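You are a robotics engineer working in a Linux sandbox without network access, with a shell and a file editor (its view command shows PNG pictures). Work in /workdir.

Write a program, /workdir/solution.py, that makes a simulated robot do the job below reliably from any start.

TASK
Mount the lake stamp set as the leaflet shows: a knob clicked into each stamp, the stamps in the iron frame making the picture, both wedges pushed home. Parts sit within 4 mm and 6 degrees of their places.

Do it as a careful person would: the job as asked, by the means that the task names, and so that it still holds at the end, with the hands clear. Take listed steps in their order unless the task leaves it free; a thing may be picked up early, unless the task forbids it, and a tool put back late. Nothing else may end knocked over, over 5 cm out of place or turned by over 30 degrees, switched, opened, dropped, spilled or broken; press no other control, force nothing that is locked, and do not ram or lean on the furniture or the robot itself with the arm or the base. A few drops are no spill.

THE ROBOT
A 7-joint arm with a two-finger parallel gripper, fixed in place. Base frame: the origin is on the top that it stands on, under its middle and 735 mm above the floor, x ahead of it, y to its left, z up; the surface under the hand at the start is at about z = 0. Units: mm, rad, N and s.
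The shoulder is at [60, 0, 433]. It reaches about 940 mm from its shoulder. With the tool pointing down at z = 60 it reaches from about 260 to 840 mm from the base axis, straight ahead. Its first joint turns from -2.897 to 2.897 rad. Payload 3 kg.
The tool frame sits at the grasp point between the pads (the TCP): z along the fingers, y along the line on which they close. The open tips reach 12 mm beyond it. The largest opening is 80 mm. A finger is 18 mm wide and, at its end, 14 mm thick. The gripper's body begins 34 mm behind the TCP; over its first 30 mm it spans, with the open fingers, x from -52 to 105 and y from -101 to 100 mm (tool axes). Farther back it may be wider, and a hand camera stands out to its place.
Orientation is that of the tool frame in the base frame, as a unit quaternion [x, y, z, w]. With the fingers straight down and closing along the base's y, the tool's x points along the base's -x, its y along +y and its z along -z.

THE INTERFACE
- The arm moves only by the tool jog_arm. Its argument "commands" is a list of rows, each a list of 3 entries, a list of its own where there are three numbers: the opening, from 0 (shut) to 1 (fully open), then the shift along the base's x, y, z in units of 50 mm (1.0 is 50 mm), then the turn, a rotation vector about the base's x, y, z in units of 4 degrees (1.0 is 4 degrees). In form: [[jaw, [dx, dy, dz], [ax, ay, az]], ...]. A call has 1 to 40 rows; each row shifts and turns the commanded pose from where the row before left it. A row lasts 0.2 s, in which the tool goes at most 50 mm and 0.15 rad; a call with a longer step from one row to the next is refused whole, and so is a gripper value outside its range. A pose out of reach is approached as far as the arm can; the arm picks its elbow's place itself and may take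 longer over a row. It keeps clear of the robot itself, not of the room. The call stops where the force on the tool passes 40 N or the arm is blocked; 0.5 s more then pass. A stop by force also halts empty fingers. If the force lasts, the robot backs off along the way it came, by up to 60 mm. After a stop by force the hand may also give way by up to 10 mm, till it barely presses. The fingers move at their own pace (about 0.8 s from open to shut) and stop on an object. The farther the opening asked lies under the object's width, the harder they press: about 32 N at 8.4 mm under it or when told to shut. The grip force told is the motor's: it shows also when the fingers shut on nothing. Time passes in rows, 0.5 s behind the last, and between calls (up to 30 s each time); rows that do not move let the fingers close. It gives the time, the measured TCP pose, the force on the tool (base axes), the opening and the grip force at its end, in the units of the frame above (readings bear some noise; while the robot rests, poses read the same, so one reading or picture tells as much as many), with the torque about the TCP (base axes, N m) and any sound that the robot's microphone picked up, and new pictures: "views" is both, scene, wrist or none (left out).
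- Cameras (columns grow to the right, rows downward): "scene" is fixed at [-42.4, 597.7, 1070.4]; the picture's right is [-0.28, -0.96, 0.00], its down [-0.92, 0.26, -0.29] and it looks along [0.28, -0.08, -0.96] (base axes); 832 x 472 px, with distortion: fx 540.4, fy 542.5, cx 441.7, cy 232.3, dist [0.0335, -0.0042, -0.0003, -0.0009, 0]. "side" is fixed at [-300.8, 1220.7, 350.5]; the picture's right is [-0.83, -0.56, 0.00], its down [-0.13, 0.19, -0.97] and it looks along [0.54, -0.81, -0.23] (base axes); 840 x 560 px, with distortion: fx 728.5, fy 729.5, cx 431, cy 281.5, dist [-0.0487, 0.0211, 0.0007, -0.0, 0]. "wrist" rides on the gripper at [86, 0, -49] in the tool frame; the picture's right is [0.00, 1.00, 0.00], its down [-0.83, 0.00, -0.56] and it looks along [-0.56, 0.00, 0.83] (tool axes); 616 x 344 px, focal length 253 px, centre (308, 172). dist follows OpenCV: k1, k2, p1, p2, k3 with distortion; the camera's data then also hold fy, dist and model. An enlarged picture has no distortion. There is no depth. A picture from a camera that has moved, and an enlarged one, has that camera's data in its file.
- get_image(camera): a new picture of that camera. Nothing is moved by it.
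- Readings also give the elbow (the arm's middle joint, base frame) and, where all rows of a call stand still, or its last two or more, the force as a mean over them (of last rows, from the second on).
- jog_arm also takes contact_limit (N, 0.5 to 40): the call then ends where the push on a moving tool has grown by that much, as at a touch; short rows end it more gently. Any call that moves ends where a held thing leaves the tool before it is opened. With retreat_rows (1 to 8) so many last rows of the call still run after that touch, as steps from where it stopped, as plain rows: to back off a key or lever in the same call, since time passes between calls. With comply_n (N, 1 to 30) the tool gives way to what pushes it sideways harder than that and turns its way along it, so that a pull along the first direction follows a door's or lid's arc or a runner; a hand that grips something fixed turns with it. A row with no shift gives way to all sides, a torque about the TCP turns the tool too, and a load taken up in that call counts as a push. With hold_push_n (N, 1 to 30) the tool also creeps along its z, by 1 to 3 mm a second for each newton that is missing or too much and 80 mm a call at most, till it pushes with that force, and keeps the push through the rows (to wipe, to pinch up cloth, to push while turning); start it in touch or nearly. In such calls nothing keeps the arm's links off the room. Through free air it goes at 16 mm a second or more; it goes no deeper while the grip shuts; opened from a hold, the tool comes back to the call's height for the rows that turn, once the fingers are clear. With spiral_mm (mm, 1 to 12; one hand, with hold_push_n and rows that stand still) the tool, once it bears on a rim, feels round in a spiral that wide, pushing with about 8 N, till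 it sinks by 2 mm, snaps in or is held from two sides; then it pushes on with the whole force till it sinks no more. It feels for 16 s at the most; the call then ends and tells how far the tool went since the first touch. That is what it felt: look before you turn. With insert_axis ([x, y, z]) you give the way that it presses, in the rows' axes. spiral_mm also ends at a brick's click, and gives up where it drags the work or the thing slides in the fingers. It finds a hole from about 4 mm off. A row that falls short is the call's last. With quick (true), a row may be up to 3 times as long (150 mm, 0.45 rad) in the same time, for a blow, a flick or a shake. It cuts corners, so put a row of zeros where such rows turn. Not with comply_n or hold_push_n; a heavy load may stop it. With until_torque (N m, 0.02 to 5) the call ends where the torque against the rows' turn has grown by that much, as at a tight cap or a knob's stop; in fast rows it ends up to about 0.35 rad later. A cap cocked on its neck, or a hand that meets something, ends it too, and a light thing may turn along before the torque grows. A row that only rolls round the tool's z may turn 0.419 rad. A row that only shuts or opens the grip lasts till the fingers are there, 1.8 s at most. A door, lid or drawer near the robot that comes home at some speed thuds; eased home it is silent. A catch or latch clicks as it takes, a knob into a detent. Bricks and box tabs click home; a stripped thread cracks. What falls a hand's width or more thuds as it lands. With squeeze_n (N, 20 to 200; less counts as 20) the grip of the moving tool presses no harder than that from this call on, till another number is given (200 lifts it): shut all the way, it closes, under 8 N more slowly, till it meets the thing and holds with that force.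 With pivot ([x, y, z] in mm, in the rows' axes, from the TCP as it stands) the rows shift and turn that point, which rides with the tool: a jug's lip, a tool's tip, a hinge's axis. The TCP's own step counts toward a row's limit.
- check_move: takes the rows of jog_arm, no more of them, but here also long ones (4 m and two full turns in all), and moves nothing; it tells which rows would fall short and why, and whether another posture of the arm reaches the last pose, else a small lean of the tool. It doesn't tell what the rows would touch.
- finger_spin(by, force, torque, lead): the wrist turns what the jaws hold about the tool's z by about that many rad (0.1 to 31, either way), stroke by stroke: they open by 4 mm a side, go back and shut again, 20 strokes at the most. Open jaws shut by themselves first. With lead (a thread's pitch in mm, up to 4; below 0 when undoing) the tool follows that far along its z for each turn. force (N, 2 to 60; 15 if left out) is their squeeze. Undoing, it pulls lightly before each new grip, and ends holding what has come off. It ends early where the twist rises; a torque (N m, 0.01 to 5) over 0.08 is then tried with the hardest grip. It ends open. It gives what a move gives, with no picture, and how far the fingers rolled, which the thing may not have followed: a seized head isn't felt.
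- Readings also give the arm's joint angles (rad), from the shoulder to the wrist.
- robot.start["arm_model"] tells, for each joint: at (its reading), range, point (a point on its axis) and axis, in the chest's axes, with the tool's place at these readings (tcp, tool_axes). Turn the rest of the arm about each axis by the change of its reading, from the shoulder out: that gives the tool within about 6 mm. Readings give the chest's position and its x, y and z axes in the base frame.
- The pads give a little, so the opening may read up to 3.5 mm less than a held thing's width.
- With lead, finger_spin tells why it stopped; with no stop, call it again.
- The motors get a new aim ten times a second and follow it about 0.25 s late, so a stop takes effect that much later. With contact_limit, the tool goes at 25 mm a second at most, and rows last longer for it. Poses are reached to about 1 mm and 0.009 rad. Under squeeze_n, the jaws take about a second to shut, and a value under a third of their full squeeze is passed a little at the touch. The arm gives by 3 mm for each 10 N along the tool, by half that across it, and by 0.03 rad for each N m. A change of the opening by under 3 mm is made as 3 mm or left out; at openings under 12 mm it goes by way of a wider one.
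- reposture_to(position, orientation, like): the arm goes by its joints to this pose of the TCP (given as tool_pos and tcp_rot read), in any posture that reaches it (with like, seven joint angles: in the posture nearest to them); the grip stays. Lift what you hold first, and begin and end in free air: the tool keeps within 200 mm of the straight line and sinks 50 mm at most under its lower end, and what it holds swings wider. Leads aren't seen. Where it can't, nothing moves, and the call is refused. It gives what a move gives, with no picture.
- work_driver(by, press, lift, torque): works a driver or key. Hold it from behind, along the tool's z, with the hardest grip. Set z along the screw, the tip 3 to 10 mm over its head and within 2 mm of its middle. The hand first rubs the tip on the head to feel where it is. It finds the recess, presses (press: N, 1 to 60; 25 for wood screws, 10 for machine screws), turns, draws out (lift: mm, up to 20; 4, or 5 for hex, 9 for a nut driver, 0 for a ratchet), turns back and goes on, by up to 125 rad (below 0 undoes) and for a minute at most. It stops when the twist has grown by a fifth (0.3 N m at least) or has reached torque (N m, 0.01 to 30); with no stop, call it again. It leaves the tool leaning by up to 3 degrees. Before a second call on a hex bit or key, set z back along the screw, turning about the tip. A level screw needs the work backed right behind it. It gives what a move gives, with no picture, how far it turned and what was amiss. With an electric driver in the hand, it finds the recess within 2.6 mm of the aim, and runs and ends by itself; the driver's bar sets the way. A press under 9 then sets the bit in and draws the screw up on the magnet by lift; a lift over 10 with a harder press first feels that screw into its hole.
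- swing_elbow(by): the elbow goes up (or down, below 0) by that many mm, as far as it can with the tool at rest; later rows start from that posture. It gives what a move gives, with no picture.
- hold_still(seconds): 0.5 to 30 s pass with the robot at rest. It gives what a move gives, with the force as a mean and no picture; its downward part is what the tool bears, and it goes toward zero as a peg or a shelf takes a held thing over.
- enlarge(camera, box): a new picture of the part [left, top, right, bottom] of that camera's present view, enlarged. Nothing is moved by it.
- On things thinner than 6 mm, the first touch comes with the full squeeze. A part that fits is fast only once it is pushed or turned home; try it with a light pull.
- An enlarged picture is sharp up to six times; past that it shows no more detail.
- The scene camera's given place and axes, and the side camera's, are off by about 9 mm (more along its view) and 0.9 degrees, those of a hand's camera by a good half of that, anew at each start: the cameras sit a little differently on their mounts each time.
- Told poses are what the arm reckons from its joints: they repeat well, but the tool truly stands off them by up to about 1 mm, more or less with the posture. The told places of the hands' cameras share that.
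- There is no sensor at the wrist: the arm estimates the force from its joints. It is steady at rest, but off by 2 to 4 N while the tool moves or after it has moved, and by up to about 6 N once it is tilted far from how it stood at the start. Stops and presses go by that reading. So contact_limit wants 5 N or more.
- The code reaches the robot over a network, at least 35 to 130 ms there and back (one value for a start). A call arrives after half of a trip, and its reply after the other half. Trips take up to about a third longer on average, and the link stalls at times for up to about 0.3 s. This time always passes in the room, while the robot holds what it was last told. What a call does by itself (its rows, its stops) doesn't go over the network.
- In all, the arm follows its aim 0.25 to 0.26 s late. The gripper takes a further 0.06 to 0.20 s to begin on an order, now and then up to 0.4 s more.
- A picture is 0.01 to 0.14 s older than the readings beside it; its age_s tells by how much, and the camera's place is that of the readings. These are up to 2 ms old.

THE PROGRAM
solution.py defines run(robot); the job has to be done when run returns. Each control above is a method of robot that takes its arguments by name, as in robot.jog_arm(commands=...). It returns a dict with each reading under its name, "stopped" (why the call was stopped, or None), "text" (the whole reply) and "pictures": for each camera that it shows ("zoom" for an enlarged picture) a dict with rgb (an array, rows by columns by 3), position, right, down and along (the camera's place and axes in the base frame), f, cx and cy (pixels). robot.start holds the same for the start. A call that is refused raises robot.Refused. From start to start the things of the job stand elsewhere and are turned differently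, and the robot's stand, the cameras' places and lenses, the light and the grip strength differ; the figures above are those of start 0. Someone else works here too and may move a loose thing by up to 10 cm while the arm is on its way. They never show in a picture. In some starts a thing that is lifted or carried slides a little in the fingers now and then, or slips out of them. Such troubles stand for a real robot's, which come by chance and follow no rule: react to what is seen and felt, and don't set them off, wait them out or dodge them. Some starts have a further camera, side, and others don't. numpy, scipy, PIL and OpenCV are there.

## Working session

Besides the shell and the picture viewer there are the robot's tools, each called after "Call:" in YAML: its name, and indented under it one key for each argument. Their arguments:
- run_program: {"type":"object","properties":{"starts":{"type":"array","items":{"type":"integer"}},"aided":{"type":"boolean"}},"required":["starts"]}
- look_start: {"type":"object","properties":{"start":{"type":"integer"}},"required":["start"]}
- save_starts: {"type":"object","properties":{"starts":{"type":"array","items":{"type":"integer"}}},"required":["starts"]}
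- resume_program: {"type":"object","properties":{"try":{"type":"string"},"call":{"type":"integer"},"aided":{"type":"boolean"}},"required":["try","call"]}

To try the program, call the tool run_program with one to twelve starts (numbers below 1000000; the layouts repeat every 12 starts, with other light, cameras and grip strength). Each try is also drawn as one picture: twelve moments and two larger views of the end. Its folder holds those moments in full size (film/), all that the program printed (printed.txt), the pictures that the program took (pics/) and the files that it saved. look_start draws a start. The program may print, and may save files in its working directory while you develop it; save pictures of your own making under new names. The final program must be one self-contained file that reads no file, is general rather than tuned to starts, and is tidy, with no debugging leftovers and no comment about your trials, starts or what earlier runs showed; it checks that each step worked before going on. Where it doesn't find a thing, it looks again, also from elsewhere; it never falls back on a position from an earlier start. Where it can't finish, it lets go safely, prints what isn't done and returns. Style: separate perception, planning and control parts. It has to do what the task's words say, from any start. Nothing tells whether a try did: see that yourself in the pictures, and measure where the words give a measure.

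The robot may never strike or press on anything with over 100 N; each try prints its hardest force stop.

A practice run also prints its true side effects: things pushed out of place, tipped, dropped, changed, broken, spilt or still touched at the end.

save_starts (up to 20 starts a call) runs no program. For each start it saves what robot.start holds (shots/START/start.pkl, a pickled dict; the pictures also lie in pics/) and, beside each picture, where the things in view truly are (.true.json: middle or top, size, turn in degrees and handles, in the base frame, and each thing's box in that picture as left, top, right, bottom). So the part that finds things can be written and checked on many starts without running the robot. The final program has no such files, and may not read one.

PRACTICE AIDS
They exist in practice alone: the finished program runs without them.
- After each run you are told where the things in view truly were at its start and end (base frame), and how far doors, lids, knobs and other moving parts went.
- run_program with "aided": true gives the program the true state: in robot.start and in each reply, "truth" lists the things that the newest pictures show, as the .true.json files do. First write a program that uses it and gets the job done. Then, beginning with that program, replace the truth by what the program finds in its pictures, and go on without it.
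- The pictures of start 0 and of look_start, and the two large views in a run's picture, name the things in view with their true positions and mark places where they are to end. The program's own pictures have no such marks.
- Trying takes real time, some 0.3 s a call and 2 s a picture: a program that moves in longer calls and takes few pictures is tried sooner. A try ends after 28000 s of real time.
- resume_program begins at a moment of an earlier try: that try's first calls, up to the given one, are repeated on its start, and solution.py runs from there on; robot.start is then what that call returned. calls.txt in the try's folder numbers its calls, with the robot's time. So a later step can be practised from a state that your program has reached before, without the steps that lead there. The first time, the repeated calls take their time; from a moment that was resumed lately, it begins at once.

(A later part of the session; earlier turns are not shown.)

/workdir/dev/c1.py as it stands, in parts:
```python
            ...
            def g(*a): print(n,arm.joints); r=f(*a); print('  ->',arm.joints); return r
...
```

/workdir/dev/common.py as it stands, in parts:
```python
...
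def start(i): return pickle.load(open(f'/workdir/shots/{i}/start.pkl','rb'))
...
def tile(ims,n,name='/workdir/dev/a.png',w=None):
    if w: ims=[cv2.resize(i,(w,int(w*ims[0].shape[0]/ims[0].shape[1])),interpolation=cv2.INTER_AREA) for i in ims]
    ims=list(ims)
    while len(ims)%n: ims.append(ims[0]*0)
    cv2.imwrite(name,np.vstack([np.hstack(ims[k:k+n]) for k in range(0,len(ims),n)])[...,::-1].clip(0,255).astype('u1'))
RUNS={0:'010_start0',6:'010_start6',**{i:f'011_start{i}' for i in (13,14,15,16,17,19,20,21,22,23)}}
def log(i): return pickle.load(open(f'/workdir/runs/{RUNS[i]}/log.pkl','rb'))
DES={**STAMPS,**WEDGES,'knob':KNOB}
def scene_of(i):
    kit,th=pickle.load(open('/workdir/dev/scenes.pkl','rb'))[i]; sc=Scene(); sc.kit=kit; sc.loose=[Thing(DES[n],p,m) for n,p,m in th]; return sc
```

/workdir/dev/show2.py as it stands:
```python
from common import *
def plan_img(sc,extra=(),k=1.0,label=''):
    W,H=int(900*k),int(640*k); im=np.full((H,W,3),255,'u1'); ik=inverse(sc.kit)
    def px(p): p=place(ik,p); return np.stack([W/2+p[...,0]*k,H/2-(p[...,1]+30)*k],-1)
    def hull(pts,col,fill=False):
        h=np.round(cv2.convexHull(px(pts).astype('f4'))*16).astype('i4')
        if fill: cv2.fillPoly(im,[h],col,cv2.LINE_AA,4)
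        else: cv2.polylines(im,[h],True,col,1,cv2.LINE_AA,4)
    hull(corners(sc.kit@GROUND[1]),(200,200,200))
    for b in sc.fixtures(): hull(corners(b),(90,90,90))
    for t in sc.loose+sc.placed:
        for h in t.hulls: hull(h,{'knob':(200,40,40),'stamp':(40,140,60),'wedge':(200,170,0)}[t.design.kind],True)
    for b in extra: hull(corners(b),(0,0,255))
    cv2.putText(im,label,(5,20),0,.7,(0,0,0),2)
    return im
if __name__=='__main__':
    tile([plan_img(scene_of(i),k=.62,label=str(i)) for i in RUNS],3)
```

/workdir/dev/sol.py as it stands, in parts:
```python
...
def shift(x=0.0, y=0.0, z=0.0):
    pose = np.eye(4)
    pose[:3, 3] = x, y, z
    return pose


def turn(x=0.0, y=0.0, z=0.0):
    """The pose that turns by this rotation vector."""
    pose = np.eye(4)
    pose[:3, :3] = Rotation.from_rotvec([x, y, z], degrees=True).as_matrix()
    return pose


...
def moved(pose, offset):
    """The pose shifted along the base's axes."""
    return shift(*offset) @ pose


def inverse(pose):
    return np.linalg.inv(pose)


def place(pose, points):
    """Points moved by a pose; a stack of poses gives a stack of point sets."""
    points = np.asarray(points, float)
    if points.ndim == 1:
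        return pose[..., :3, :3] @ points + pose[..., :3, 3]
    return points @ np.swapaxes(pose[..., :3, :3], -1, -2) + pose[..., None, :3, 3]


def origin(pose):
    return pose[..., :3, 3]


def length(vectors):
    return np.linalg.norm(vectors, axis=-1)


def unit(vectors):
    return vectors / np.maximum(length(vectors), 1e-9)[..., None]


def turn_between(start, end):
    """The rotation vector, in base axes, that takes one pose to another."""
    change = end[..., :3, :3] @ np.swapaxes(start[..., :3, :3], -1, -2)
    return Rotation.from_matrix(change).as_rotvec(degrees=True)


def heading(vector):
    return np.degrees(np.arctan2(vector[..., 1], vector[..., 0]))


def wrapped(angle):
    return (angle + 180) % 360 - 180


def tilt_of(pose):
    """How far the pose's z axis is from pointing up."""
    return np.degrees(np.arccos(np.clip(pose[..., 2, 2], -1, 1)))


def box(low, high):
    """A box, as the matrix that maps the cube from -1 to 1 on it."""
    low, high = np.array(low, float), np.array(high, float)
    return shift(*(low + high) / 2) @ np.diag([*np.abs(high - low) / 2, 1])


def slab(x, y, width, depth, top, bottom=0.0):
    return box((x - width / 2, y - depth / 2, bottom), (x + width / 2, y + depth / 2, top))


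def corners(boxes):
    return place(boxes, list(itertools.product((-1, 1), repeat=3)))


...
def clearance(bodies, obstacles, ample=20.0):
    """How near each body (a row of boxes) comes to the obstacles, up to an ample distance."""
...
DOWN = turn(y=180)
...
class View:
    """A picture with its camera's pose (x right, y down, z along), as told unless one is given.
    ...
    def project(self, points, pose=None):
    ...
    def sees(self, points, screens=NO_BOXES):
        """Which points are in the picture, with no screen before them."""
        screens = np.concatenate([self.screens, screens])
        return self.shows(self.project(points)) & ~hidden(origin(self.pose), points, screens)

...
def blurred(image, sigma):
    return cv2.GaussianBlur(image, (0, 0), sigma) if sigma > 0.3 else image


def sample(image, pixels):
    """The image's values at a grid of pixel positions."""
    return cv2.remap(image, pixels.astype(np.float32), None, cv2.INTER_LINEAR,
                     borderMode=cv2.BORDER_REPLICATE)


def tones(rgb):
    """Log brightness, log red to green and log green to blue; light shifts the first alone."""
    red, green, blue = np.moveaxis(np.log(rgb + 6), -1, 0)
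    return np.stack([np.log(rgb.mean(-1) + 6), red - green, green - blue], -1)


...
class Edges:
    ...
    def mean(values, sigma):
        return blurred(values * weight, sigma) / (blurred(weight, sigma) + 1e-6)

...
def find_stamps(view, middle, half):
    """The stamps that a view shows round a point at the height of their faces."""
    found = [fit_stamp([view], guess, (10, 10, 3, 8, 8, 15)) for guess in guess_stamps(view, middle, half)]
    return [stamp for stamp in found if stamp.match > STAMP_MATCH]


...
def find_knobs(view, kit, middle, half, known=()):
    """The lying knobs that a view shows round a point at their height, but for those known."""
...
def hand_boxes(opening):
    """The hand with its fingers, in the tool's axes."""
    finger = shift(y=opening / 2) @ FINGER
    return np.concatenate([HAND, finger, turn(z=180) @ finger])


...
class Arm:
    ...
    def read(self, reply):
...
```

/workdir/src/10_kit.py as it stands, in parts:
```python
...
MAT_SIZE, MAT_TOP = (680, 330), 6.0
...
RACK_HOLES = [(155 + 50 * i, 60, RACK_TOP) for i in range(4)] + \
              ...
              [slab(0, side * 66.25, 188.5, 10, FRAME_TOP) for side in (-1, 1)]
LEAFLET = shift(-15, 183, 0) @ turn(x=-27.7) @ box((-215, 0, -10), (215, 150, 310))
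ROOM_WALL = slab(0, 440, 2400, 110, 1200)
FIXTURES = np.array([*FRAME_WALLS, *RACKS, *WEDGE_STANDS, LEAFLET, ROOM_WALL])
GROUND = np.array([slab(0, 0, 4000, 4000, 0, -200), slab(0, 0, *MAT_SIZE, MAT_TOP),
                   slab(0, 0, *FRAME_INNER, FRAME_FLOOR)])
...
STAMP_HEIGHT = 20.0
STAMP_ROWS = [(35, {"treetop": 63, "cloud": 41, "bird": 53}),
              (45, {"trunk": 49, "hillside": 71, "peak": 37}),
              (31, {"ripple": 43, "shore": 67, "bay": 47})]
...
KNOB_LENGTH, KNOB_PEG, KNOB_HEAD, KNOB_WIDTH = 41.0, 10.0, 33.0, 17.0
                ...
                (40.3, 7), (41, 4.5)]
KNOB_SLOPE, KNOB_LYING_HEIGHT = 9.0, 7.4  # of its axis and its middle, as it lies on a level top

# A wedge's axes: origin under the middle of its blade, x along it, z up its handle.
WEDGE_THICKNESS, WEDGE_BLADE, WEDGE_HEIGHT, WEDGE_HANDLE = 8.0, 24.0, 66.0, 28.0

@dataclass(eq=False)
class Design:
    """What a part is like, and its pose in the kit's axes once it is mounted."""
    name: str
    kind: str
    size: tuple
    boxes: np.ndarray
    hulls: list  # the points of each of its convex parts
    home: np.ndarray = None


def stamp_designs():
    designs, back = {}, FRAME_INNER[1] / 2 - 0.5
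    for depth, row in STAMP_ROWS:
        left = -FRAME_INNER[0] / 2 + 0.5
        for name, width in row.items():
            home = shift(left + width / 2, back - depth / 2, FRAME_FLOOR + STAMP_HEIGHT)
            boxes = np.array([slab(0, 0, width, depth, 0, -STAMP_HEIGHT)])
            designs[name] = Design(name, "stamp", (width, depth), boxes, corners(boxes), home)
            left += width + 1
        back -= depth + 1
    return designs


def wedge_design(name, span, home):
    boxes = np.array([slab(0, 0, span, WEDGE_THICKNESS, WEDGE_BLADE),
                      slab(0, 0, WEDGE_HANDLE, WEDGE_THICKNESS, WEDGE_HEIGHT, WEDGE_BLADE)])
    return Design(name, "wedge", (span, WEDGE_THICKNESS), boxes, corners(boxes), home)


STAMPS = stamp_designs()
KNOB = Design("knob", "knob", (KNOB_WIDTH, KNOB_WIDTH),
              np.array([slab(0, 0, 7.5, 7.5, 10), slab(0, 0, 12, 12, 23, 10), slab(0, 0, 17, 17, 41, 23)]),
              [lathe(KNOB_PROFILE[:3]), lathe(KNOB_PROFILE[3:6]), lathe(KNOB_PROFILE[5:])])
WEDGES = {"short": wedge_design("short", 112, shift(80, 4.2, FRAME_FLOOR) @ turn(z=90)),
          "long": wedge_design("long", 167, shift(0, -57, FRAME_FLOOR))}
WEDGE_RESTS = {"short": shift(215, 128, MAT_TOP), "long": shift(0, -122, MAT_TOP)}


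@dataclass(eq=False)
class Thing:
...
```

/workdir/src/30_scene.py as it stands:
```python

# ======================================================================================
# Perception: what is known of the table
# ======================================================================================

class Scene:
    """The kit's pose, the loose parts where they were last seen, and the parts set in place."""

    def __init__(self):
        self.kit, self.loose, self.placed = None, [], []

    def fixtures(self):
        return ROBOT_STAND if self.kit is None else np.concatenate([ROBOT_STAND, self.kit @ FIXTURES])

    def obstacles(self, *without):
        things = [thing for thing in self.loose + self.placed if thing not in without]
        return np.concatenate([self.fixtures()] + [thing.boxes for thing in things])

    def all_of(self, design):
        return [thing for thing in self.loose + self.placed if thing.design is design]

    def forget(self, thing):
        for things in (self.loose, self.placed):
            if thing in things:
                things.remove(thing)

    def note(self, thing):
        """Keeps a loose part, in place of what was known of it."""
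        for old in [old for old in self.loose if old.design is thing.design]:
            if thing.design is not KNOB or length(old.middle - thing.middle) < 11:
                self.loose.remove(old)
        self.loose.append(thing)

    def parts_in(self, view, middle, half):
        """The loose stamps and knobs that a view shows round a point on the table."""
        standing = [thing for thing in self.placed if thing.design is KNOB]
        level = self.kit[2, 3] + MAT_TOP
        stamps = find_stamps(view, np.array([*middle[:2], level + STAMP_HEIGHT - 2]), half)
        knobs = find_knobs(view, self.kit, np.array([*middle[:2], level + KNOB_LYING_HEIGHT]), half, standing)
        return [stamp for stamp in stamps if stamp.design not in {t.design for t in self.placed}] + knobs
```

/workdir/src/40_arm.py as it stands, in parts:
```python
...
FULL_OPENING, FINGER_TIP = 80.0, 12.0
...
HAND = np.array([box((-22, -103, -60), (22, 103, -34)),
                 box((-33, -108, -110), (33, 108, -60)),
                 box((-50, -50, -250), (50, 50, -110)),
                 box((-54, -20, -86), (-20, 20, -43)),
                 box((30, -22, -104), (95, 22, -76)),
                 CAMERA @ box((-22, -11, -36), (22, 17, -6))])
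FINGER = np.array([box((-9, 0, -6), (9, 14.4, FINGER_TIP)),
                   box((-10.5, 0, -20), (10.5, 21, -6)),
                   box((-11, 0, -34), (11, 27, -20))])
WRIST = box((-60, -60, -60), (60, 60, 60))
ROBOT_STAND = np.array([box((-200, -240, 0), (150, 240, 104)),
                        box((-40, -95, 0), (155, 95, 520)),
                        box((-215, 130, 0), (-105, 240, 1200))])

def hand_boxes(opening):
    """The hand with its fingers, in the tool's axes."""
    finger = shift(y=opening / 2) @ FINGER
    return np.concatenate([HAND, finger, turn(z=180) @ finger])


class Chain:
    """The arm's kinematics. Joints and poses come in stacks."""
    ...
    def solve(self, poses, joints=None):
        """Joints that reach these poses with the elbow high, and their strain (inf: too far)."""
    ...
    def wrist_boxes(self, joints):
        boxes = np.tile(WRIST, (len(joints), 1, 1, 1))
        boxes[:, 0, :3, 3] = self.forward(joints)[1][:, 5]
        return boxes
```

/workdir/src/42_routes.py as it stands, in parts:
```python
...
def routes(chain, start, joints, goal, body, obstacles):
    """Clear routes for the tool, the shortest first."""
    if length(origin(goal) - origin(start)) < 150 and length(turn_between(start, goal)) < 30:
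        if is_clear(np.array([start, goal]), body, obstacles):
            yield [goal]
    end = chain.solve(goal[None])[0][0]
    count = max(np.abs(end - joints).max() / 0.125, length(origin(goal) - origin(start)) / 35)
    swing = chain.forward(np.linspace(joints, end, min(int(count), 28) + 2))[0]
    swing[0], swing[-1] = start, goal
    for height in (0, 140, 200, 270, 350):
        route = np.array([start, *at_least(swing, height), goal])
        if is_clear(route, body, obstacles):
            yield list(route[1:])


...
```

View /workdir/dev/a.png

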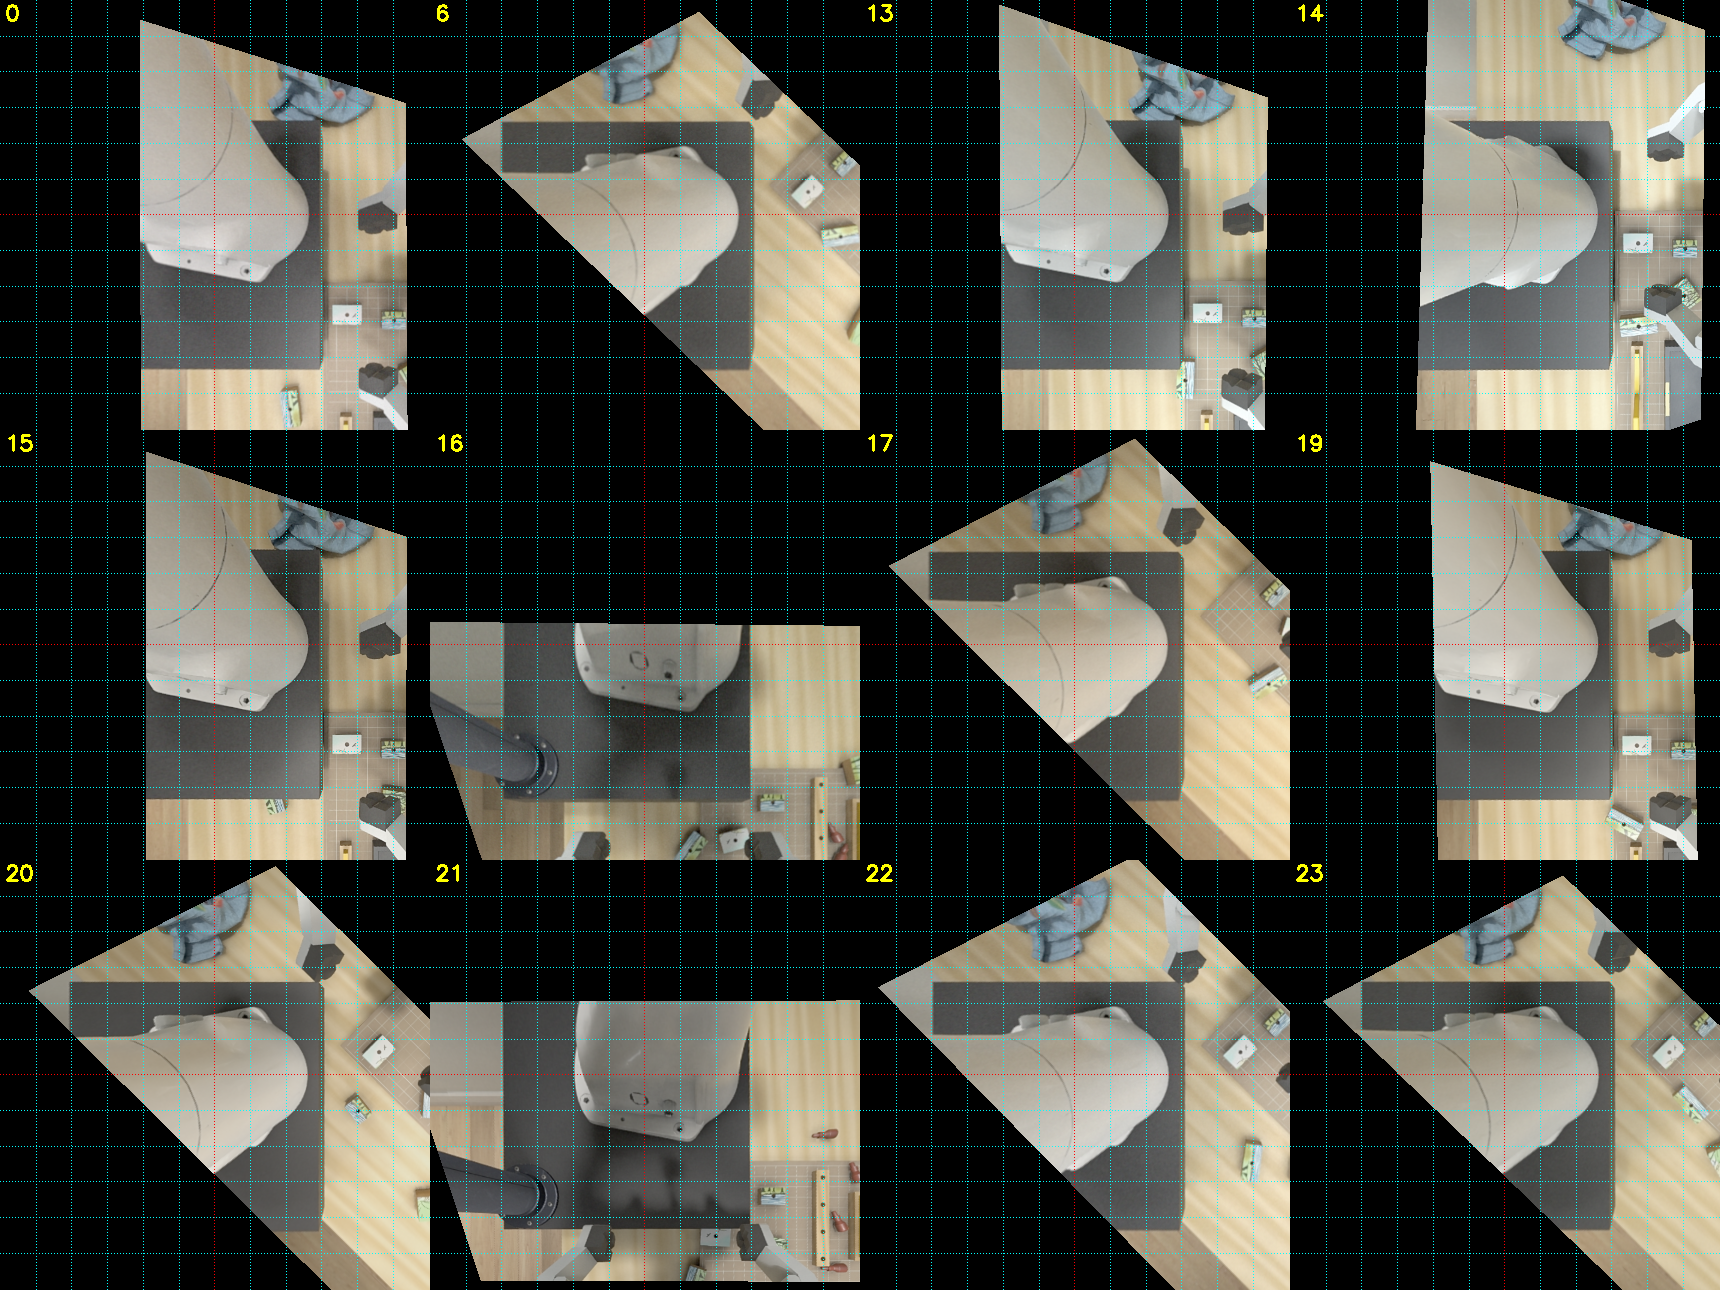

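```bash
cd /workdir/dev; cat > t.py <<'E'
from common import *
cal=pickle.load(open('cal.pkl','rb'))
ims=[]
for i in (14,20,21,15):
    kit,cam=cal[i]
    for p in [p for p in log(i) if p['tag']=='survey'][:3]:
        v=View(p,p['tool']@cam)
        X,Y=np.meshgrid(np.arange(-300,300.),np.arange(290,90,-1.)); P=place(kit,np.stack([X,Y,0*X],-1)); im=(sample(v.rgb,v.project(P))*v.sees(P)[...,None]).astype('u1')
        for t in range(0,600,50): im[::3,t]=(0,255,255)
        for t in (140,90,40): im[t,::3]=(0,255,255)
        ims.append(im)
tile(ims,3)
p=[p for p in log(14) if p['tag']=='survey'][1]
cv2.imwrite('b.png',cv2.resize(p['rgb'][190:270,130:290,::-1],None,fx=6,fy=6,interpolation=cv2.INTER_CUBIC))
E
python3 t.py
```

```text
(no output)
```

View /workdir/dev/a.png

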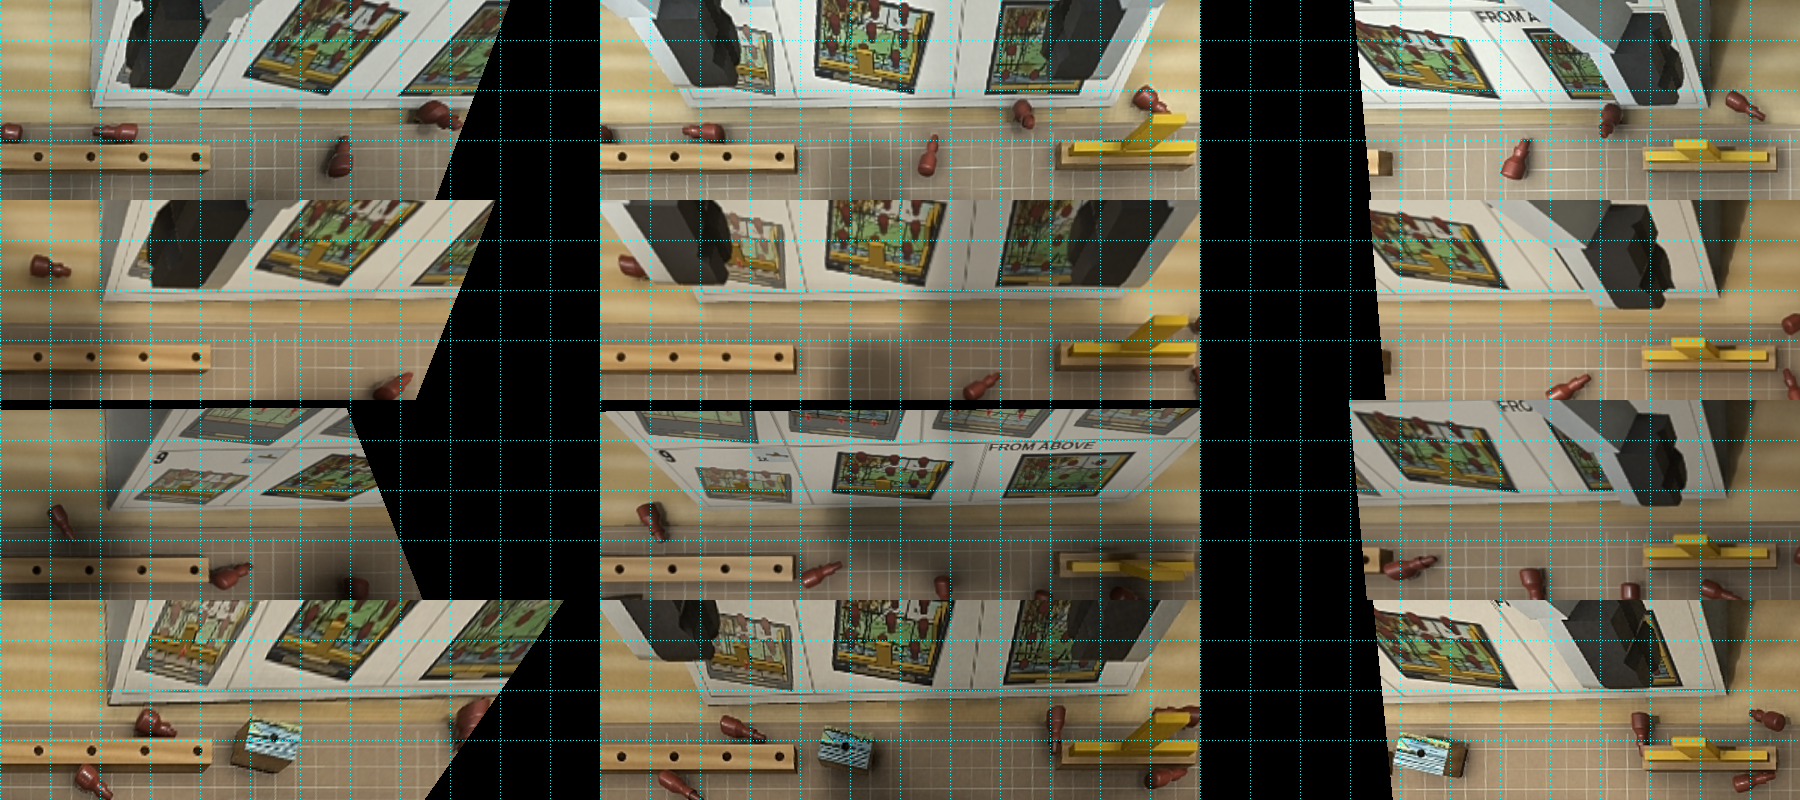

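View /workdir/dev/b.png

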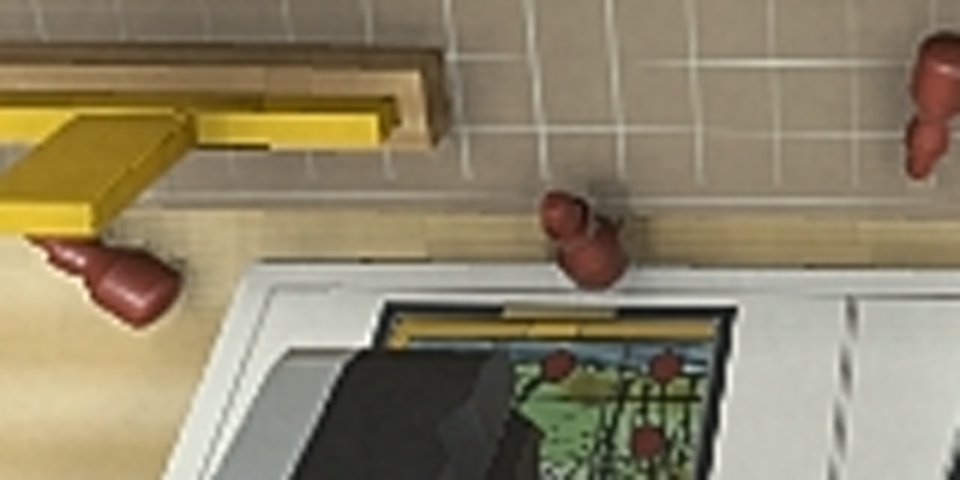

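```bash
cd /workdir/dev; cat > t.py <<'E'
from common import *
cal=pickle.load(open('cal.pkl','rb'))
for i in RUNS:
    kit,cam=cal[i]; out=[]
    for p in [p for p in log(i) if p['tag']=='survey'][:3]:
        v=View(p,p['tool']@cam,p['tool']@hand_boxes(80)[6:])
        X,Y=np.meshgrid(np.arange(-170,171.,4),np.arange(150,215,.5)); P=place(kit,np.stack([X,Y,0*X],-1)); rgb=sample(v.rgb,v.project(P)); seen=v.sees(P)
        t=tones(rgb); warm=t[...,1]+t[...,2]; fall=-np.gradient(blurred(warm,1.5),axis=0)*seen
        ok=seen.all(0)
        if ok.sum()<10: continue
        y=Y[fall.argmax(0),0][ok]; x=X[0,ok]; m=np.median(y); g=abs(y-m)<5; c=np.polyfit(x[g],y[g],1)
        out.append('%.1f(%d/%d, %.1f deg)'%(c[1],g.sum(),ok.sum(),np.degrees(c[0])))
    print(i,out)
E
python3 t.py; grep -o '"name": "[a-z ]*"' -h ../shots/*/pics/*.true.json | sort | uniq -c
```

```text
0 ['189.2(86/86, -0.2 deg)', '186.9(66/86, -0.2 deg)', '186.3(43/53, -0.3 deg)']
6 ['181.8(67/78, -0.2 deg)', '182.1(61/86, -0.1 deg)', '181.5(36/51, 0.0 deg)']
13 ['184.5(86/86, -0.1 deg)', '182.9(64/86, -0.2 deg)', '180.7(26/48, 0.2 deg)']
14 ['182.1(53/64, -0.3 deg)', '183.1(62/76, 0.1 deg)', '181.5(38/59, 0.0 deg)']
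15 ['190.9(78/84, 1.4 deg)', '190.3(71/86, 1.4 deg)', '189.4(46/50, 1.2 deg)']
16 ['181.9(66/86, -0.3 deg)', '182.1(41/52, -0.1 deg)']
17 ['182.0(52/61, -0.1 deg)', '182.4(55/84, -0.1 deg)', '181.0(39/57, -0.0 deg)']
19 ['194.5(81/82, 1.2 deg)', '193.3(76/86, 1.1 deg)', '192.0(30/52, 1.2 deg)']
20 ['190.5(57/57, 0.6 deg)', '190.1(79/85, 0.5 deg)', '190.1(48/48, 0.5 deg)']
21 ['200.5(30/61, -0.1 deg)', '199.6(34/86, -0.5 deg)', '186.9(53/61, 1.2 deg)']
22 ['183.9(53/64, 0.1 deg)', '183.1(61/77, -0.1 deg)', '184.0(59/66, -0.0 deg)']
23 ['182.1(72/75, -0.2 deg)', '182.9(66/86, -0.2 deg)', '184.2(53/78, -0.4 deg)']
     96 "name": "bay stamp"
     96 "name": "bird stamp"
     96 "name": "cloud stamp"
     96 "name": "hillside stamp"
     96 "name": "long wedge"
     96 "name": "peak stamp"
     96 "name": "ripple stamp"
     96 "name": "shore stamp"
     96 "name": "short wedge"
    480 "name": "stamp knob"
     96 "name": "treetop stamp"
     96 "name": "trunk stamp"
```

```bash
cd /workdir; python3 - <<'E'
import re
def sub(f,a,b,cnt=1):
    s=open(f).read(); assert a in s,(f,a); open(f,'w').write(s.replace(a,b) if cnt==0 else s.replace(a,b,cnt))
f='src/10_kit.py'
sub(f,'LEAFLET = shift(-15, 183, 0) @ turn(x=-27.7) @ box((-215, 0, -10), (215, 150, 310))','LEAFLET = shift(8, 182, 0) @ turn(x=-27.7) @ box((-220, 0, -10), (220, 150, 310))')
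sub(f,'KNOB_SLOPE, KNOB_LYING_HEIGHT = 9.0, 7.4  # of its axis and its middle, as it lies on a level top\n',
 'KNOB_SLOPE, KNOB_LYING_HEIGHT = 9.0, 7.4  # of its axis and its middle, as it lies on a level top\nSEATED = shift(z=-KNOB_PEG)  # a knob in the axes of the hole that it stands in\n')
s=open(f).read()
i=s.index('@dataclass(eq=False)\nclass Thing')
s=s[:i]+'''@dataclass(eq=False)
class Thing:
    """A part where it was last seen, and how well it matched the pictures there."""
    design: Design
    pose: np.ndarray
    match: float = 0.0
    inspected: bool = False  # seen from close by
    mounted: bool = False  # set in the frame
    knobbed: bool = False  # of a stamp: its knob has clicked in

    @property
    def boxes(self):
        own = self.pose @ self.design.boxes
        return np.concatenate([own, self.knob.boxes]) if self.knobbed else own

    @property
    def knob(self):
        return Thing(KNOB, self.pose @ SEATED)

    @property
    def hulls(self):
        return [place(self.pose, hull) for hull in self.design.hulls]

    @property
    def middle(self):
        points = corners(self.design.boxes).reshape(-1, 3)
        return place(self.pose, (points.min(0) + points.max(0)) / 2)


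def ground_height(kit, point):
    """The height of the table, the mat or the frame's floor under a point."""
    local = place(inverse(GROUND) @ inverse(kit), point)
    return max(place(kit @ top, (0, 0, 1))[2] for top in GROUND[(np.abs(local[:, :2]) < 1).all(1)])


def lying_knob(x, y, ground, yaw):
    """The pose of a knob whose middle lies over a point; the yaw runs from its peg to its head."""
    middle = shift(x, y, ground + KNOB_LYING_HEIGHT) @ turn(z=yaw)
    return middle @ turn(y=90 - KNOB_SLOPE) @ shift(z=-KNOB_LENGTH / 2)
'''
open(f,'w').write(s)

f='src/40_arm.py'
sub(f,'''ROBOT_STAND = np.array([box((-200, -240, 0), (150, 240, 104)),
''','''ROBOT_STAND = np.array([box((-200, -131, 58), (149, 219, 101)),
                        box((-200, -131, 0), (149, 150, 58)),
''')
sub(f,'''def hand_boxes(opening):
    """The hand with its fingers, in the tool's axes."""
    finger = shift(y=opening / 2) @ FINGER
    return np.concatenate([HAND, finger, turn(z=180) @ finger])
''','''def finger_boxes(opening):
    """Both fingers, in the tool's axes."""
    finger = shift(y=opening / 2) @ FINGER
    return np.concatenate([finger, turn(z=180) @ finger])
''')
sub('src/42_routes.py','(0, 140, 200, 270, 350)','(0, 90, 115, 145, 200, 270, 350)')

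open('src/30_scene.py','w').write('''

# ======================================================================================
# Perception: what is known of the table
# ======================================================================================

class Scene:
    """The kit's pose and the parts where they were last seen, but for the one in the hand."""

    def __init__(self):
        self.kit, self.things = None, []

    def fixtures(self):
        return ROBOT_STAND if self.kit is None else np.concatenate([ROBOT_STAND, self.kit @ FIXTURES])

    def obstacles(self, without=None):
        others = [thing.boxes for thing in self.things if thing is not without]
        return np.concatenate([self.fixtures(), *others])

    def all_of(self, design):
        return [thing for thing in self.things if thing.design is design]

    def knobs(self):
        """All knobs, also those in stamps."""
        return self.all_of(KNOB) + [thing.knob for thing in self.things if thing.knobbed]

    def neighbours(self, thing):
        """The other parts round a part; the knobs in stamps count as parts of their own."""
        others = [other for other in self.things if other is not thing]
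        others += [stamp.knob for stamp in self.things if stamp.knobbed]
        return [other for other in others if length(other.middle - thing.middle) < 130]

    def missing(self):
        """The designs of which fewer parts are known than the kit has."""
        single = [design for design in (*STAMPS.values(), *WEDGES.values()) if not self.all_of(design)]
        return single + [KNOB] * (len(self.knobs()) < len(STAMPS))

    def forget(self, thing):
        if thing in self.things:
            self.things.remove(thing)

    def note(self, thing):
        """Keeps a part that has been sighted, unless it was known to be there."""
        for old in self.all_of(thing.design):
            if length(old.middle - thing.middle) < 8 or old.mounted:
                return
            if thing.design is not KNOB:
                self.forget(old)
        self.things.append(thing)

    def note_parts(self, view, middle, half):
        """Keeps the parts that a view shows round a point on the table."""
        level = np.array([*middle[:2], self.kit[2, 3] + MAT_TOP])
        for thing in (*find_stamps(view, level + (0, 0, STAMP_HEIGHT - 2), half),
                      *find_knobs(view, self.kit, level + (0, 0, KNOB_LYING_HEIGHT), half, self.knobs())):
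            self.note(thing)

    def offset(self, thing):
        """A part's shift and turn from its place, in the kit's axes."""
        pose, home = inverse(self.kit) @ thing.pose, thing.design.home
        return origin(pose) - origin(home), turn_between(home, pose)

    def outline(self, thing):
        """The least and the greatest x, y and z of a part, in the kit's axes."""
        points = place(inverse(self.kit), np.concatenate(thing.hulls))
        return points.min(0), points.max(0)
''')

open('src/44_grasps.py','w').write('''

# ======================================================================================
# Planning: grasps and places
# ======================================================================================

APPROACH = np.array([0, 5, 12, 22, 36, 55])  # the hand comes in and leaves on a line this long
PICK_GAPS, RELEASE_GAP = (3.5, 5, 7, 10, 14), 5.0  # how much wider than a part the fingers open
FINE_GRASP = 2.0  # a grasp that costs less is good enough to mount a part with


@dataclass
class Grasp:
    """The tool's pose in a part's axes, the part's width there, and how poor a choice it is."""
    hold: np.ndarray
    width: float
    cost: float


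@dataclass
class Reach:
    """A pose at which the hand takes or leaves a part, and the direction that it comes from."""
    grasp: Grasp
    tool: np.ndarray
    back: np.ndarray
    opening: float
    cost: float

    @property
    def part(self):
        return self.tool @ inverse(self.grasp.hold)

    def short_by(self, distance=APPROACH[-1]):
        return moved(self.tool, self.back * distance)


def pinch(lowest, yaw, pitch, aside=0.0, across=0.0):
    """A tool pose over the origin, with the lowest corner of its pads at this height."""
    rise = FINGER_TIP * np.cos(np.radians(pitch)) + 9 * abs(np.sin(np.radians(pitch)))
    return turn(z=yaw) @ shift(aside, across, lowest + rise) @ DOWN @ turn(y=pitch)


def stamp_grasps(stamp):
    """Shallow upright grasps suit the frame; deep leaning ones reach more places."""
    grasps = []
    for yaw, aside in itertools.product((0, 90, 180, 270), (0, -7, 7)):
        width = stamp.design.size[yaw % 180 == 0]
        grasps.append(Grasp(pinch(-8, yaw, 0, aside), width, abs(aside) / 7))
        for depth, pitch in itertools.product((15, 11), range(-36, 49, 12)):
            cost = 4 + abs(aside) / 14 + abs(pitch) / 40 + (15 - depth) / 4
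            grasps.append(Grasp(pinch(-depth, yaw, pitch, aside), width, cost))
    return grasps


def knob_grasps(knob):
    """Grasps of the head. Leaning along a lying knob, the hand can stand it up afterwards."""
    if tilt_of(knob.pose) < 20:
        return [Grasp(pinch(KNOB_LENGTH - 16, yaw, 0), KNOB_WIDTH, 0) for yaw in range(0, 360, 15)]
    head = shift(*place(knob.pose, (0, 0, KNOB_HEAD))) @ turn(z=heading(knob.pose[:3, 2]))
    points = place(inverse(head), np.concatenate(knob.hulls))
    grasps = []
    for yaw, aside, lowest in itertools.product(range(0, 360, 15), (0, -5, 5), (-7.8, -6.5, -5)):
        askew = abs(wrapped(2 * yaw)) / 2
        along, across, _ = place(turn(z=-yaw), points).T
        between_pads = across[np.abs(along - aside) < 12]
        width, middle = np.ptp(between_pads), (between_pads.min() + between_pads.max()) / 2
        for pitch in (-30, -15, 0, 15, 30, 40, 45, 50) if askew <= 15 else (-20, 0, 20):
            tool = head @ pinch(lowest, yaw, pitch, aside + pitch / 22, middle)
            cost = min(askew, 135 - askew) / 12 + (lowest + 7.8) / 2 + abs(aside) / 4 + abs(pitch - 45) / 100
            grasps.append(Grasp(inverse(knob.pose) @ tool, width, cost))
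    return grasps


def wedge_grasps(wedge):
    """Grasps across the handle's width."""
    handle = shift(z=WEDGE_HEIGHT)
    return [Grasp(handle @ pinch(-20, yaw, pitch), WEDGE_HANDLE, abs(pitch) / 15)
            for yaw in (90, 270) for pitch in (0, -15, 15)]


GRASPS = {"stamp": stamp_grasps, "knob": knob_grasps, "wedge": wedge_grasps}


class Planner:
    """Chooses how to take a part and where to leave it. Goals are pairs of a pose and a cost."""

    def __init__(self, chain, scene):
        self.chain, self.scene = chain, scene

    def reaches(self, thing, options, spares):
        """Those of the options (a grasp, the part's pose, a cost) that the hand can come to, best
        first: from above, or else along the fingers. The spares are gaps to open them by."""
        if not options:
            return []
        obstacles, ground = self.scene.obstacles(thing), self.scene.kit @ GROUND
        tools = np.array([pose @ grasp.hold for grasp, pose, _ in options])
        fingers = np.array([finger_boxes(grasp.width + spares[0]) for grasp, _, _ in options])
        hands = tools[:, None] @ np.concatenate([fingers, np.tile(HAND, (len(tools), 1, 1, 1))], 1)
        free = np.flatnonzero((clearance(hands, obstacles, 1) > 0.7) & (clearance(hands, ground, 1) > 0.3))
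        if not len(free):
            return []
        options, tools = [options[i] for i in free], tools[free]
        closing = tools[:, :3, 1]
        up = unit((0, 0, 1) - closing * closing[:, 2:])
        return self.approaches(thing, options, tools, up, spares) or \\
            self.approaches(thing, options, tools, -tools[:, :3, 2], spares)

    def approaches(self, thing, options, tools, backs, spares):
        """The options with a free way in these directions, each with the opening of most room."""
        obstacles = self.scene.obstacles(thing)
        ways = np.tile(tools[:, None], (1, len(APPROACH), 1, 1))
        ways[..., :3, 3] += backs[:, None] * APPROACH[:, None]

        def room_for(bodies, obstacles=obstacles):
            swept = ways[:, :, None] @ np.array(bodies)[:, None]
            return clearance(swept.reshape(len(ways), -1, 4, 4), obstacles, 8.0)

        joints, strain = self.chain.solve(tools)
        strain = np.maximum(strain, self.chain.solve(ways[:, -1], joints)[1])
        openings = np.minimum(np.add.outer(spares, [grasp.width for grasp, _, _ in options]), FULL_OPENING)
        rooms = np.array([np.minimum(room_for([finger_boxes(opening) for opening in row]), spare / 2)
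                          for row, spare in zip(openings, spares)])
        room = np.minimum(rooms.max(0), room_for([HAND]) / 2)
        lifts = room_for([inverse(grasp.hold) @ thing.design.boxes for grasp, _, _ in options], ROBOT_STAND)
        able = np.isfinite(strain) & (room > 0.7) & (lifts > 2)
        able &= clearance(self.chain.wrist_boxes(joints), obstacles) > 5
        found = [Reach(options[i][0], tools[i], backs[i], openings[rooms[:, i].argmax(), i],
                       options[i][2] + 0.7 * strain[i] + 3 / room[i]) for i in np.flatnonzero(able)]
        return sorted(found, key=lambda reach: reach.cost)

    def picks(self, thing, grasps=None):
        grasps = GRASPS[thing.design.kind](thing) if grasps is None else grasps
        return self.reaches(thing, [(grasp, thing.pose, grasp.cost) for grasp in grasps], PICK_GAPS)

    def puts(self, thing, grasp, goals):
        return self.reaches(thing, [(grasp, pose, cost) for pose, cost in goals], (RELEASE_GAP,))

    def direct_pick(self, thing, goals, tries=10):
        """The best pick from which the part can go straight to one of the goals, if any."""
        fine = [grasp for grasp in GRASPS[thing.design.kind](thing) if grasp.cost < FINE_GRASP]
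        best, least = None, np.inf
        for pick in self.picks(thing, fine)[:tries]:
            puts = self.puts(thing, pick.grasp, goals) if pick.cost + 1.2 < least else []
            if puts and pick.cost + puts[0].cost < least:
                best, least = pick, pick.cost + puts[0].cost
        return best

    def free_corner(self, design):
        """How far to the right and to the front of its place a stamp is clear of its neighbours."""
        half, home = np.array(design.size) / 2, origin(design.home)[:2]
        right, front = 0.0, 0.0
        for other in self.scene.things:
            if other.mounted and other.design is not design:
                low, high = self.scene.outline(other)
                across, behind = origin(other.design.home)[:2] - home
                if behind == 0 and across < 0:
                    right = max(right, high[0] + 0.8 - (home[0] - half[0]))
                elif behind > 0 and low[0] < home[0] + half[0] + 3 and high[0] > home[0] - half[0]:
                    front = max(front, home[1] + half[1] - (low[1] - 0.8))
        return np.array([right, -front, 0])

    def stamp_goals(self, design):
        """A stamp over its place; where the fingers find no room it is let go a little higher."""
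        pose = self.scene.kit @ shift(*self.free_corner(design)) @ design.home
        return [(moved(pose, (0, 0, drop)), 0.25 * drop) for drop in np.arange(1, 14.1, 0.5)]

    def rack_goals(self, knob):
        """A knob standing in a rack's hole with room round it, turned any way."""
        holes = self.scene.kit @ np.array([shift(*hole) for hole in RACK_HOLES])
        rooms = clearance((holes @ slab(0, 0, 40, 40, 50, 9))[:, None], self.scene.obstacles(knob))
        return [(hole @ SEATED @ turn(z=yaw), length(origin(hole) - knob.middle) / 400)
                for hole in holes[rooms > 1] for yaw in range(0, 360, 20)]

    def spare_goals(self, thing):
        """A part lying where it has room all round, in easy reach: on the mat or before it."""
        kit = self.scene.kit
        spots = place(kit, [(x, y, 0) for x in range(-290, 291, 29) for y in (-250, -220, *range(-120, 81, 25))])
        spots[:, 2] = [ground_height(kit, spot) for spot in spots]
        side = length(np.array(thing.design.size)) if thing.design is not KNOB else KNOB_LENGTH
        areas = np.array([[shift(*spot) @ slab(0, 0, side, side, 30, 1)] for spot in spots])
        room = clearance(areas, self.scene.obstacles(), 35)
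        costs = 40 / np.maximum(room, 1) + np.abs(length(spots[:, :2]) - 520) / 150 + \\
            length(spots - thing.middle) / 300 + 2.0 * (np.abs(spots[:, 2] - kit[2, 3] - MAT_TOP) > 1)
        rest = np.eye(4)
        if thing.design is KNOB:
            rest[:3, :3] = thing.pose[:3, :3]
        points = place(rest, np.concatenate(thing.design.hulls))
        rest = moved(rest, (*-points[:, :2].mean(0), 0.5 - points[:, 2].min()))
        return [(shift(*spots[i]) @ turn(z=yaw) @ rest, costs[i])
                for i in np.argsort(costs)[:20] if room[i] > 5 for yaw in range(0, 360, 30)]
''')
E
cat > dev/plan.py <<'E'
from common import *
for i in [int(a) for a in sys.argv[1:]] or RUNS:
    sc=scene_of(i); pl=Planner(Chain(start(i)),sc); out=[]; t0=time.time()
    for _,row in STAMP_ROWS:
        for n in row:
            t=sc.all_of(STAMPS[n])[0]; g=pl.stamp_goals(t.design); d=pl.direct_pick(t,g); p=d or pl.picks(t)
            out.append('%s:%s'%(n[:4],'D%.1f'%(origin(pl.puts(t,d.grasp,g)[0].part)[2]-31-sc.kit[2,3]) if d else 'r%.0f/%d'%(p[0].cost,len(pl.puts(t,p[0].grasp,pl.spare_goals(t)))) if p else 'NONE'))
            t.pose=sc.kit@t.design.home; t.mounted=True
        for n in row:
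            o=[]
            for k in sc.all_of(KNOB):
                p=pl.picks(k); o.append((p[0].cost if p else 99,k))
            if not o: continue
            c,k=min(o,key=lambda a:a[0]); d=pl.direct_pick(k,pl.rack_goals(k))
            out.append(('D%.1f'%d.cost if d else 'r%.1f'%c)+(str(place(inverse(sc.kit),k.middle)[:2].round()) if c>7 else '')); sc.forget(k); sc.all_of(STAMPS[n])[0].knobbed=True
    print(i,' '.join(out),[len(pl.picks(sc.all_of(w)[0])) for w in WEDGES.values()],round(time.time()-t0),flush=True)
E
sed -i 's/sc.loose=\[/sc.things=[/' dev/common.py; sed -i 's/sc.loose+sc.placed/sc.things/' dev/show2.py
cd dev; python3 build.py; (python3 plan.py 0 6 13 14 15 16 & python3 plan.py 17 19 20 21 22 23; wait)
```

```text
0 tree:r7/191 clou:D5.5 bird:r8/157 D0.8 D1.4 D1.4 trun:D5.5 hill:D10.5 peak:r5/209 r2.4 r2.8 r3.5 ripp:r6/142 shor:r1/146 bay:D10.5 r4.8 r5.2 r5.3 [5, 6] 15
17 tree:D5.5 clou:r6/211 bird:D5.5 D1.5 r1.1 r2.0 trun:D5.5 hill:D10.5 peak:r2/240 r2.2 r3.2 r1.1 ripp:D5.5 shor:D10.5 bay:D10.5 r3.8 r6.7 r7.5[-135.  151.] [5, 6] 19
19 tree:D5.5 clou:D5.5 bird:r7/152 D1.4 D1.4 D2.4 trun:D5.5 hill:D10.5 peak:D10.5 D3.3 r4.2 r4.8 ripp:r6/182 shor:D10.5 bay:NONE r6.1 r6.3 r99.0[-347.   40.] [5, 6] 12
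6 tree:D5.5 clou:D5.5 bird:r7/191 D1.4 D1.4 r1.2 trun:D5.5 hill:D10.5 peak:D10.5 r2.2 D4.0 D1.5 ripp:D5.5 shor:r6/173 bay:D10.5 r3.7 r4.8 r4.8 [5, 6] 21
13 tree:D5.5 clou:D5.5 bird:r7/140 D0.9 D1.8 r2.7 trun:D5.5 hill:D10.5 peak:r1/240 D1.4 r3.2 r4.8 ripp:r6/148 shor:r3/117 bay:D10.5 r5.5 r6.2 r99.0[343. 118.] [5, 6] 15
20 tree:D5.5 clou:D5.5 bird:r6/136 D0.8 r0.9 D1.4 trun:D5.5 hill:D10.5 peak:r6/240 D2.0 r2.5 r4.8 ripp:NONE shor:D10.5 bay:D10.5 r5.9 r99.0[-250.  216.] r99.0[302. 168.] [5, 6] 20
14 tree:D5.5 clou:D5.5 bird:NONE D0.9 D1.1 D1.4 trun:r6/205 hill:D10.5 peak:D10.5 r1.1 r3.9 r7.1[-191.  150.] ripp:r6/164 shor:r6/152 bay:D10.5 r7.3[-300.  151.] r99.0[247. 180.] [5, 6] 12
15 tree:D5.5 clou:r5/229 bird:r8/163 D1.4 r2.3 r3.9 trun:D5.5 hill:D10.5 peak:D10.5 D1.4 r4.7 r6.4 ripp:r6/145 shor:r6/97 bay:D10.5 r7.4[-209.   96.] r9.6[257. 109.] r99.0[266. 170.] [5, 6] 11
16 tree:D5.5 clou:D5.5 bird:D10.5 D1.4 D1.2 r1.2 trun:D5.5 hill:D10.5 peak:D10.5 r1.3 r2.8 r8.3[177. 104.] ripp:r6/116 shor:r5/153 bay:r6/183 r6.3 r99.0[-273.   90.] r6.9 [5, 6] 13Traceback (most recent call last):
  File "/workdir/dev/plan.py", line 6, in <module>
    t=sc.all_of(STAMPS[n])[0]; g=pl.stamp_goals(t.design); d=pl.direct_pick(t,g); p=d or pl.picks(t)
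      ~~~~~~~~~~~~~~~~~~~~^^^
IndexError: list index out of range
```

```bash
cd /workdir/dev; cat > t.py <<'E'
from common import *
def why(i,name,xy=None):
    sc=scene_of(i); pl=Planner(Chain(start(i)),sc); ik=inverse(sc.kit)
    t=min(sc.all_of(DES[name]),key=lambda k:length(place(ik,k.middle)[:2]-(xy or (0,0))))
    sc.things=[t]+[o for o in sc.things if o is not t and (name!='knob' or o.design.kind=='wedge')]
    G=GRASPS[t.design.kind](t); tools=np.array([t.pose@g.hold for g in G]); ob=sc.obstacles(t)
    F=tools[:,None]@np.array([finger_boxes(g.width+3.5) for g in G]); H=tools[:,None]@HAND
    f=clearance(F,ob,1)>.7; h=clearance(H,ob,1)>.7; g=(clearance(F,sc.kit@GROUND,1)>.3)&(clearance(H,sc.kit@GROUND,1)>.3); q,s=pl.chain.solve(tools); r=np.isfinite(s)
    w=clearance(pl.chain.wrist_boxes(q),ob)>5
    print(i,name,'base',t.middle.round(),'r',length(t.middle[:2]).round(),'tilt',tilt_of(t.pose).round(),len(G),'f',f.sum(),'h',h.sum(),'g',g.sum(),'ik',r.sum(),'w',w.sum(),'fg',(f&g).sum(),'fgh',(f&g&h).sum(),'+ik',(f&g&h&r).sum(),'+w',(f&g&h&r&w).sum(),len(pl.picks(t)))
why(14,'bird');why(19,'bay');why(20,'ripple');why(19,'knob',(-347,40));why(20,'knob',(-250,216));why(20,'knob',(302,168));why(13,'knob',(343,118));why(14,'knob',(247,180));why(15,'knob',(266,170));why(16,'knob',(-273,90))
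E
python3 t.py; python3 plan.py 22 23
```

```text
14 bird base [183.  51.  14.] r 190.0 tilt 2.0 204 f 86 h 3 g 201 ik 89 w 31 fg 83 fgh 3 +ik 3 +w 1 0
19 bay base [435. 501.  14.] r 663.0 tilt 1.0 204 f 103 h 43 g 187 ik 194 w 196 fg 94 fgh 0 +ik 0 +w 0 0
20 ripple base [198.  88.  14.] r 217.0 tilt 1.0 204 f 128 h 0 g 201 ik 94 w 23 fg 125 fgh 0 +ik 0 +w 0 0
19 knob base [344. 777.   8.] r 850.0 tilt 80.0 918 f 918 h 909 g 0 ik 140 w 918 fg 0 fgh 0 +ik 0 +w 0 0
20 knob base [848. 111.   8.] r 856.0 tilt 81.0 918 f 674 h 183 g 918 ik 230 w 738 fg 674 fgh 174 +ik 0 +w 0 0
20 knob base [ 424. -244.    8.] r 489.0 tilt 80.0 918 f 643 h 271 g 0 ik 846 w 918 fg 0 fgh 0 +ik 0 +w 0 0
13 knob base [423.  87.   8.] r 432.0 tilt 81.0 918 f 918 h 687 g 0 ik 783 w 918 fg 0 fgh 0 +ik 0 +w 0 0
14 knob base [485.  82.   8.] r 491.0 tilt 81.0 918 f 153 h 7 g 203 ik 805 w 873 fg 3 fgh 0 +ik 0 +w 0 0
15 knob base [475. 165.   8.] r 502.0 tilt 79.0 918 f 248 h 259 g 0 ik 819 w 903 fg 0 fgh 0 +ik 0 +w 0 0
16 knob base [346. 753.  14.] r 828.0 tilt 81.0 918 f 51 h 871 g 918 ik 228 w 918 fg 51 fgh 51 +ik 0 +w 0 0
22 tree:D5.5 clou:D5.5 bird:r6/136 D1.5 D1.0 D1.4 trun:D5.5 hill:D10.5 peak:NONE r1.1 D1.8 r1.7 ripp:D5.5 shor:r6/136 bay:D10.5 r5.3 r6.7 r99.0[237. 159.] [5, 6] 23
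23 tree:D5.5 clou:D5.5 bird:r7/222 D0.9 D0.9 r0.9 trun:D5.5 hill:D10.5 peak:D10.5 D1.0 D1.4 r1.1 ripp:D5.5 shor:r6/175 bay:D10.5 r6.0 r6.0 r6.1 [5, 6] 24
```

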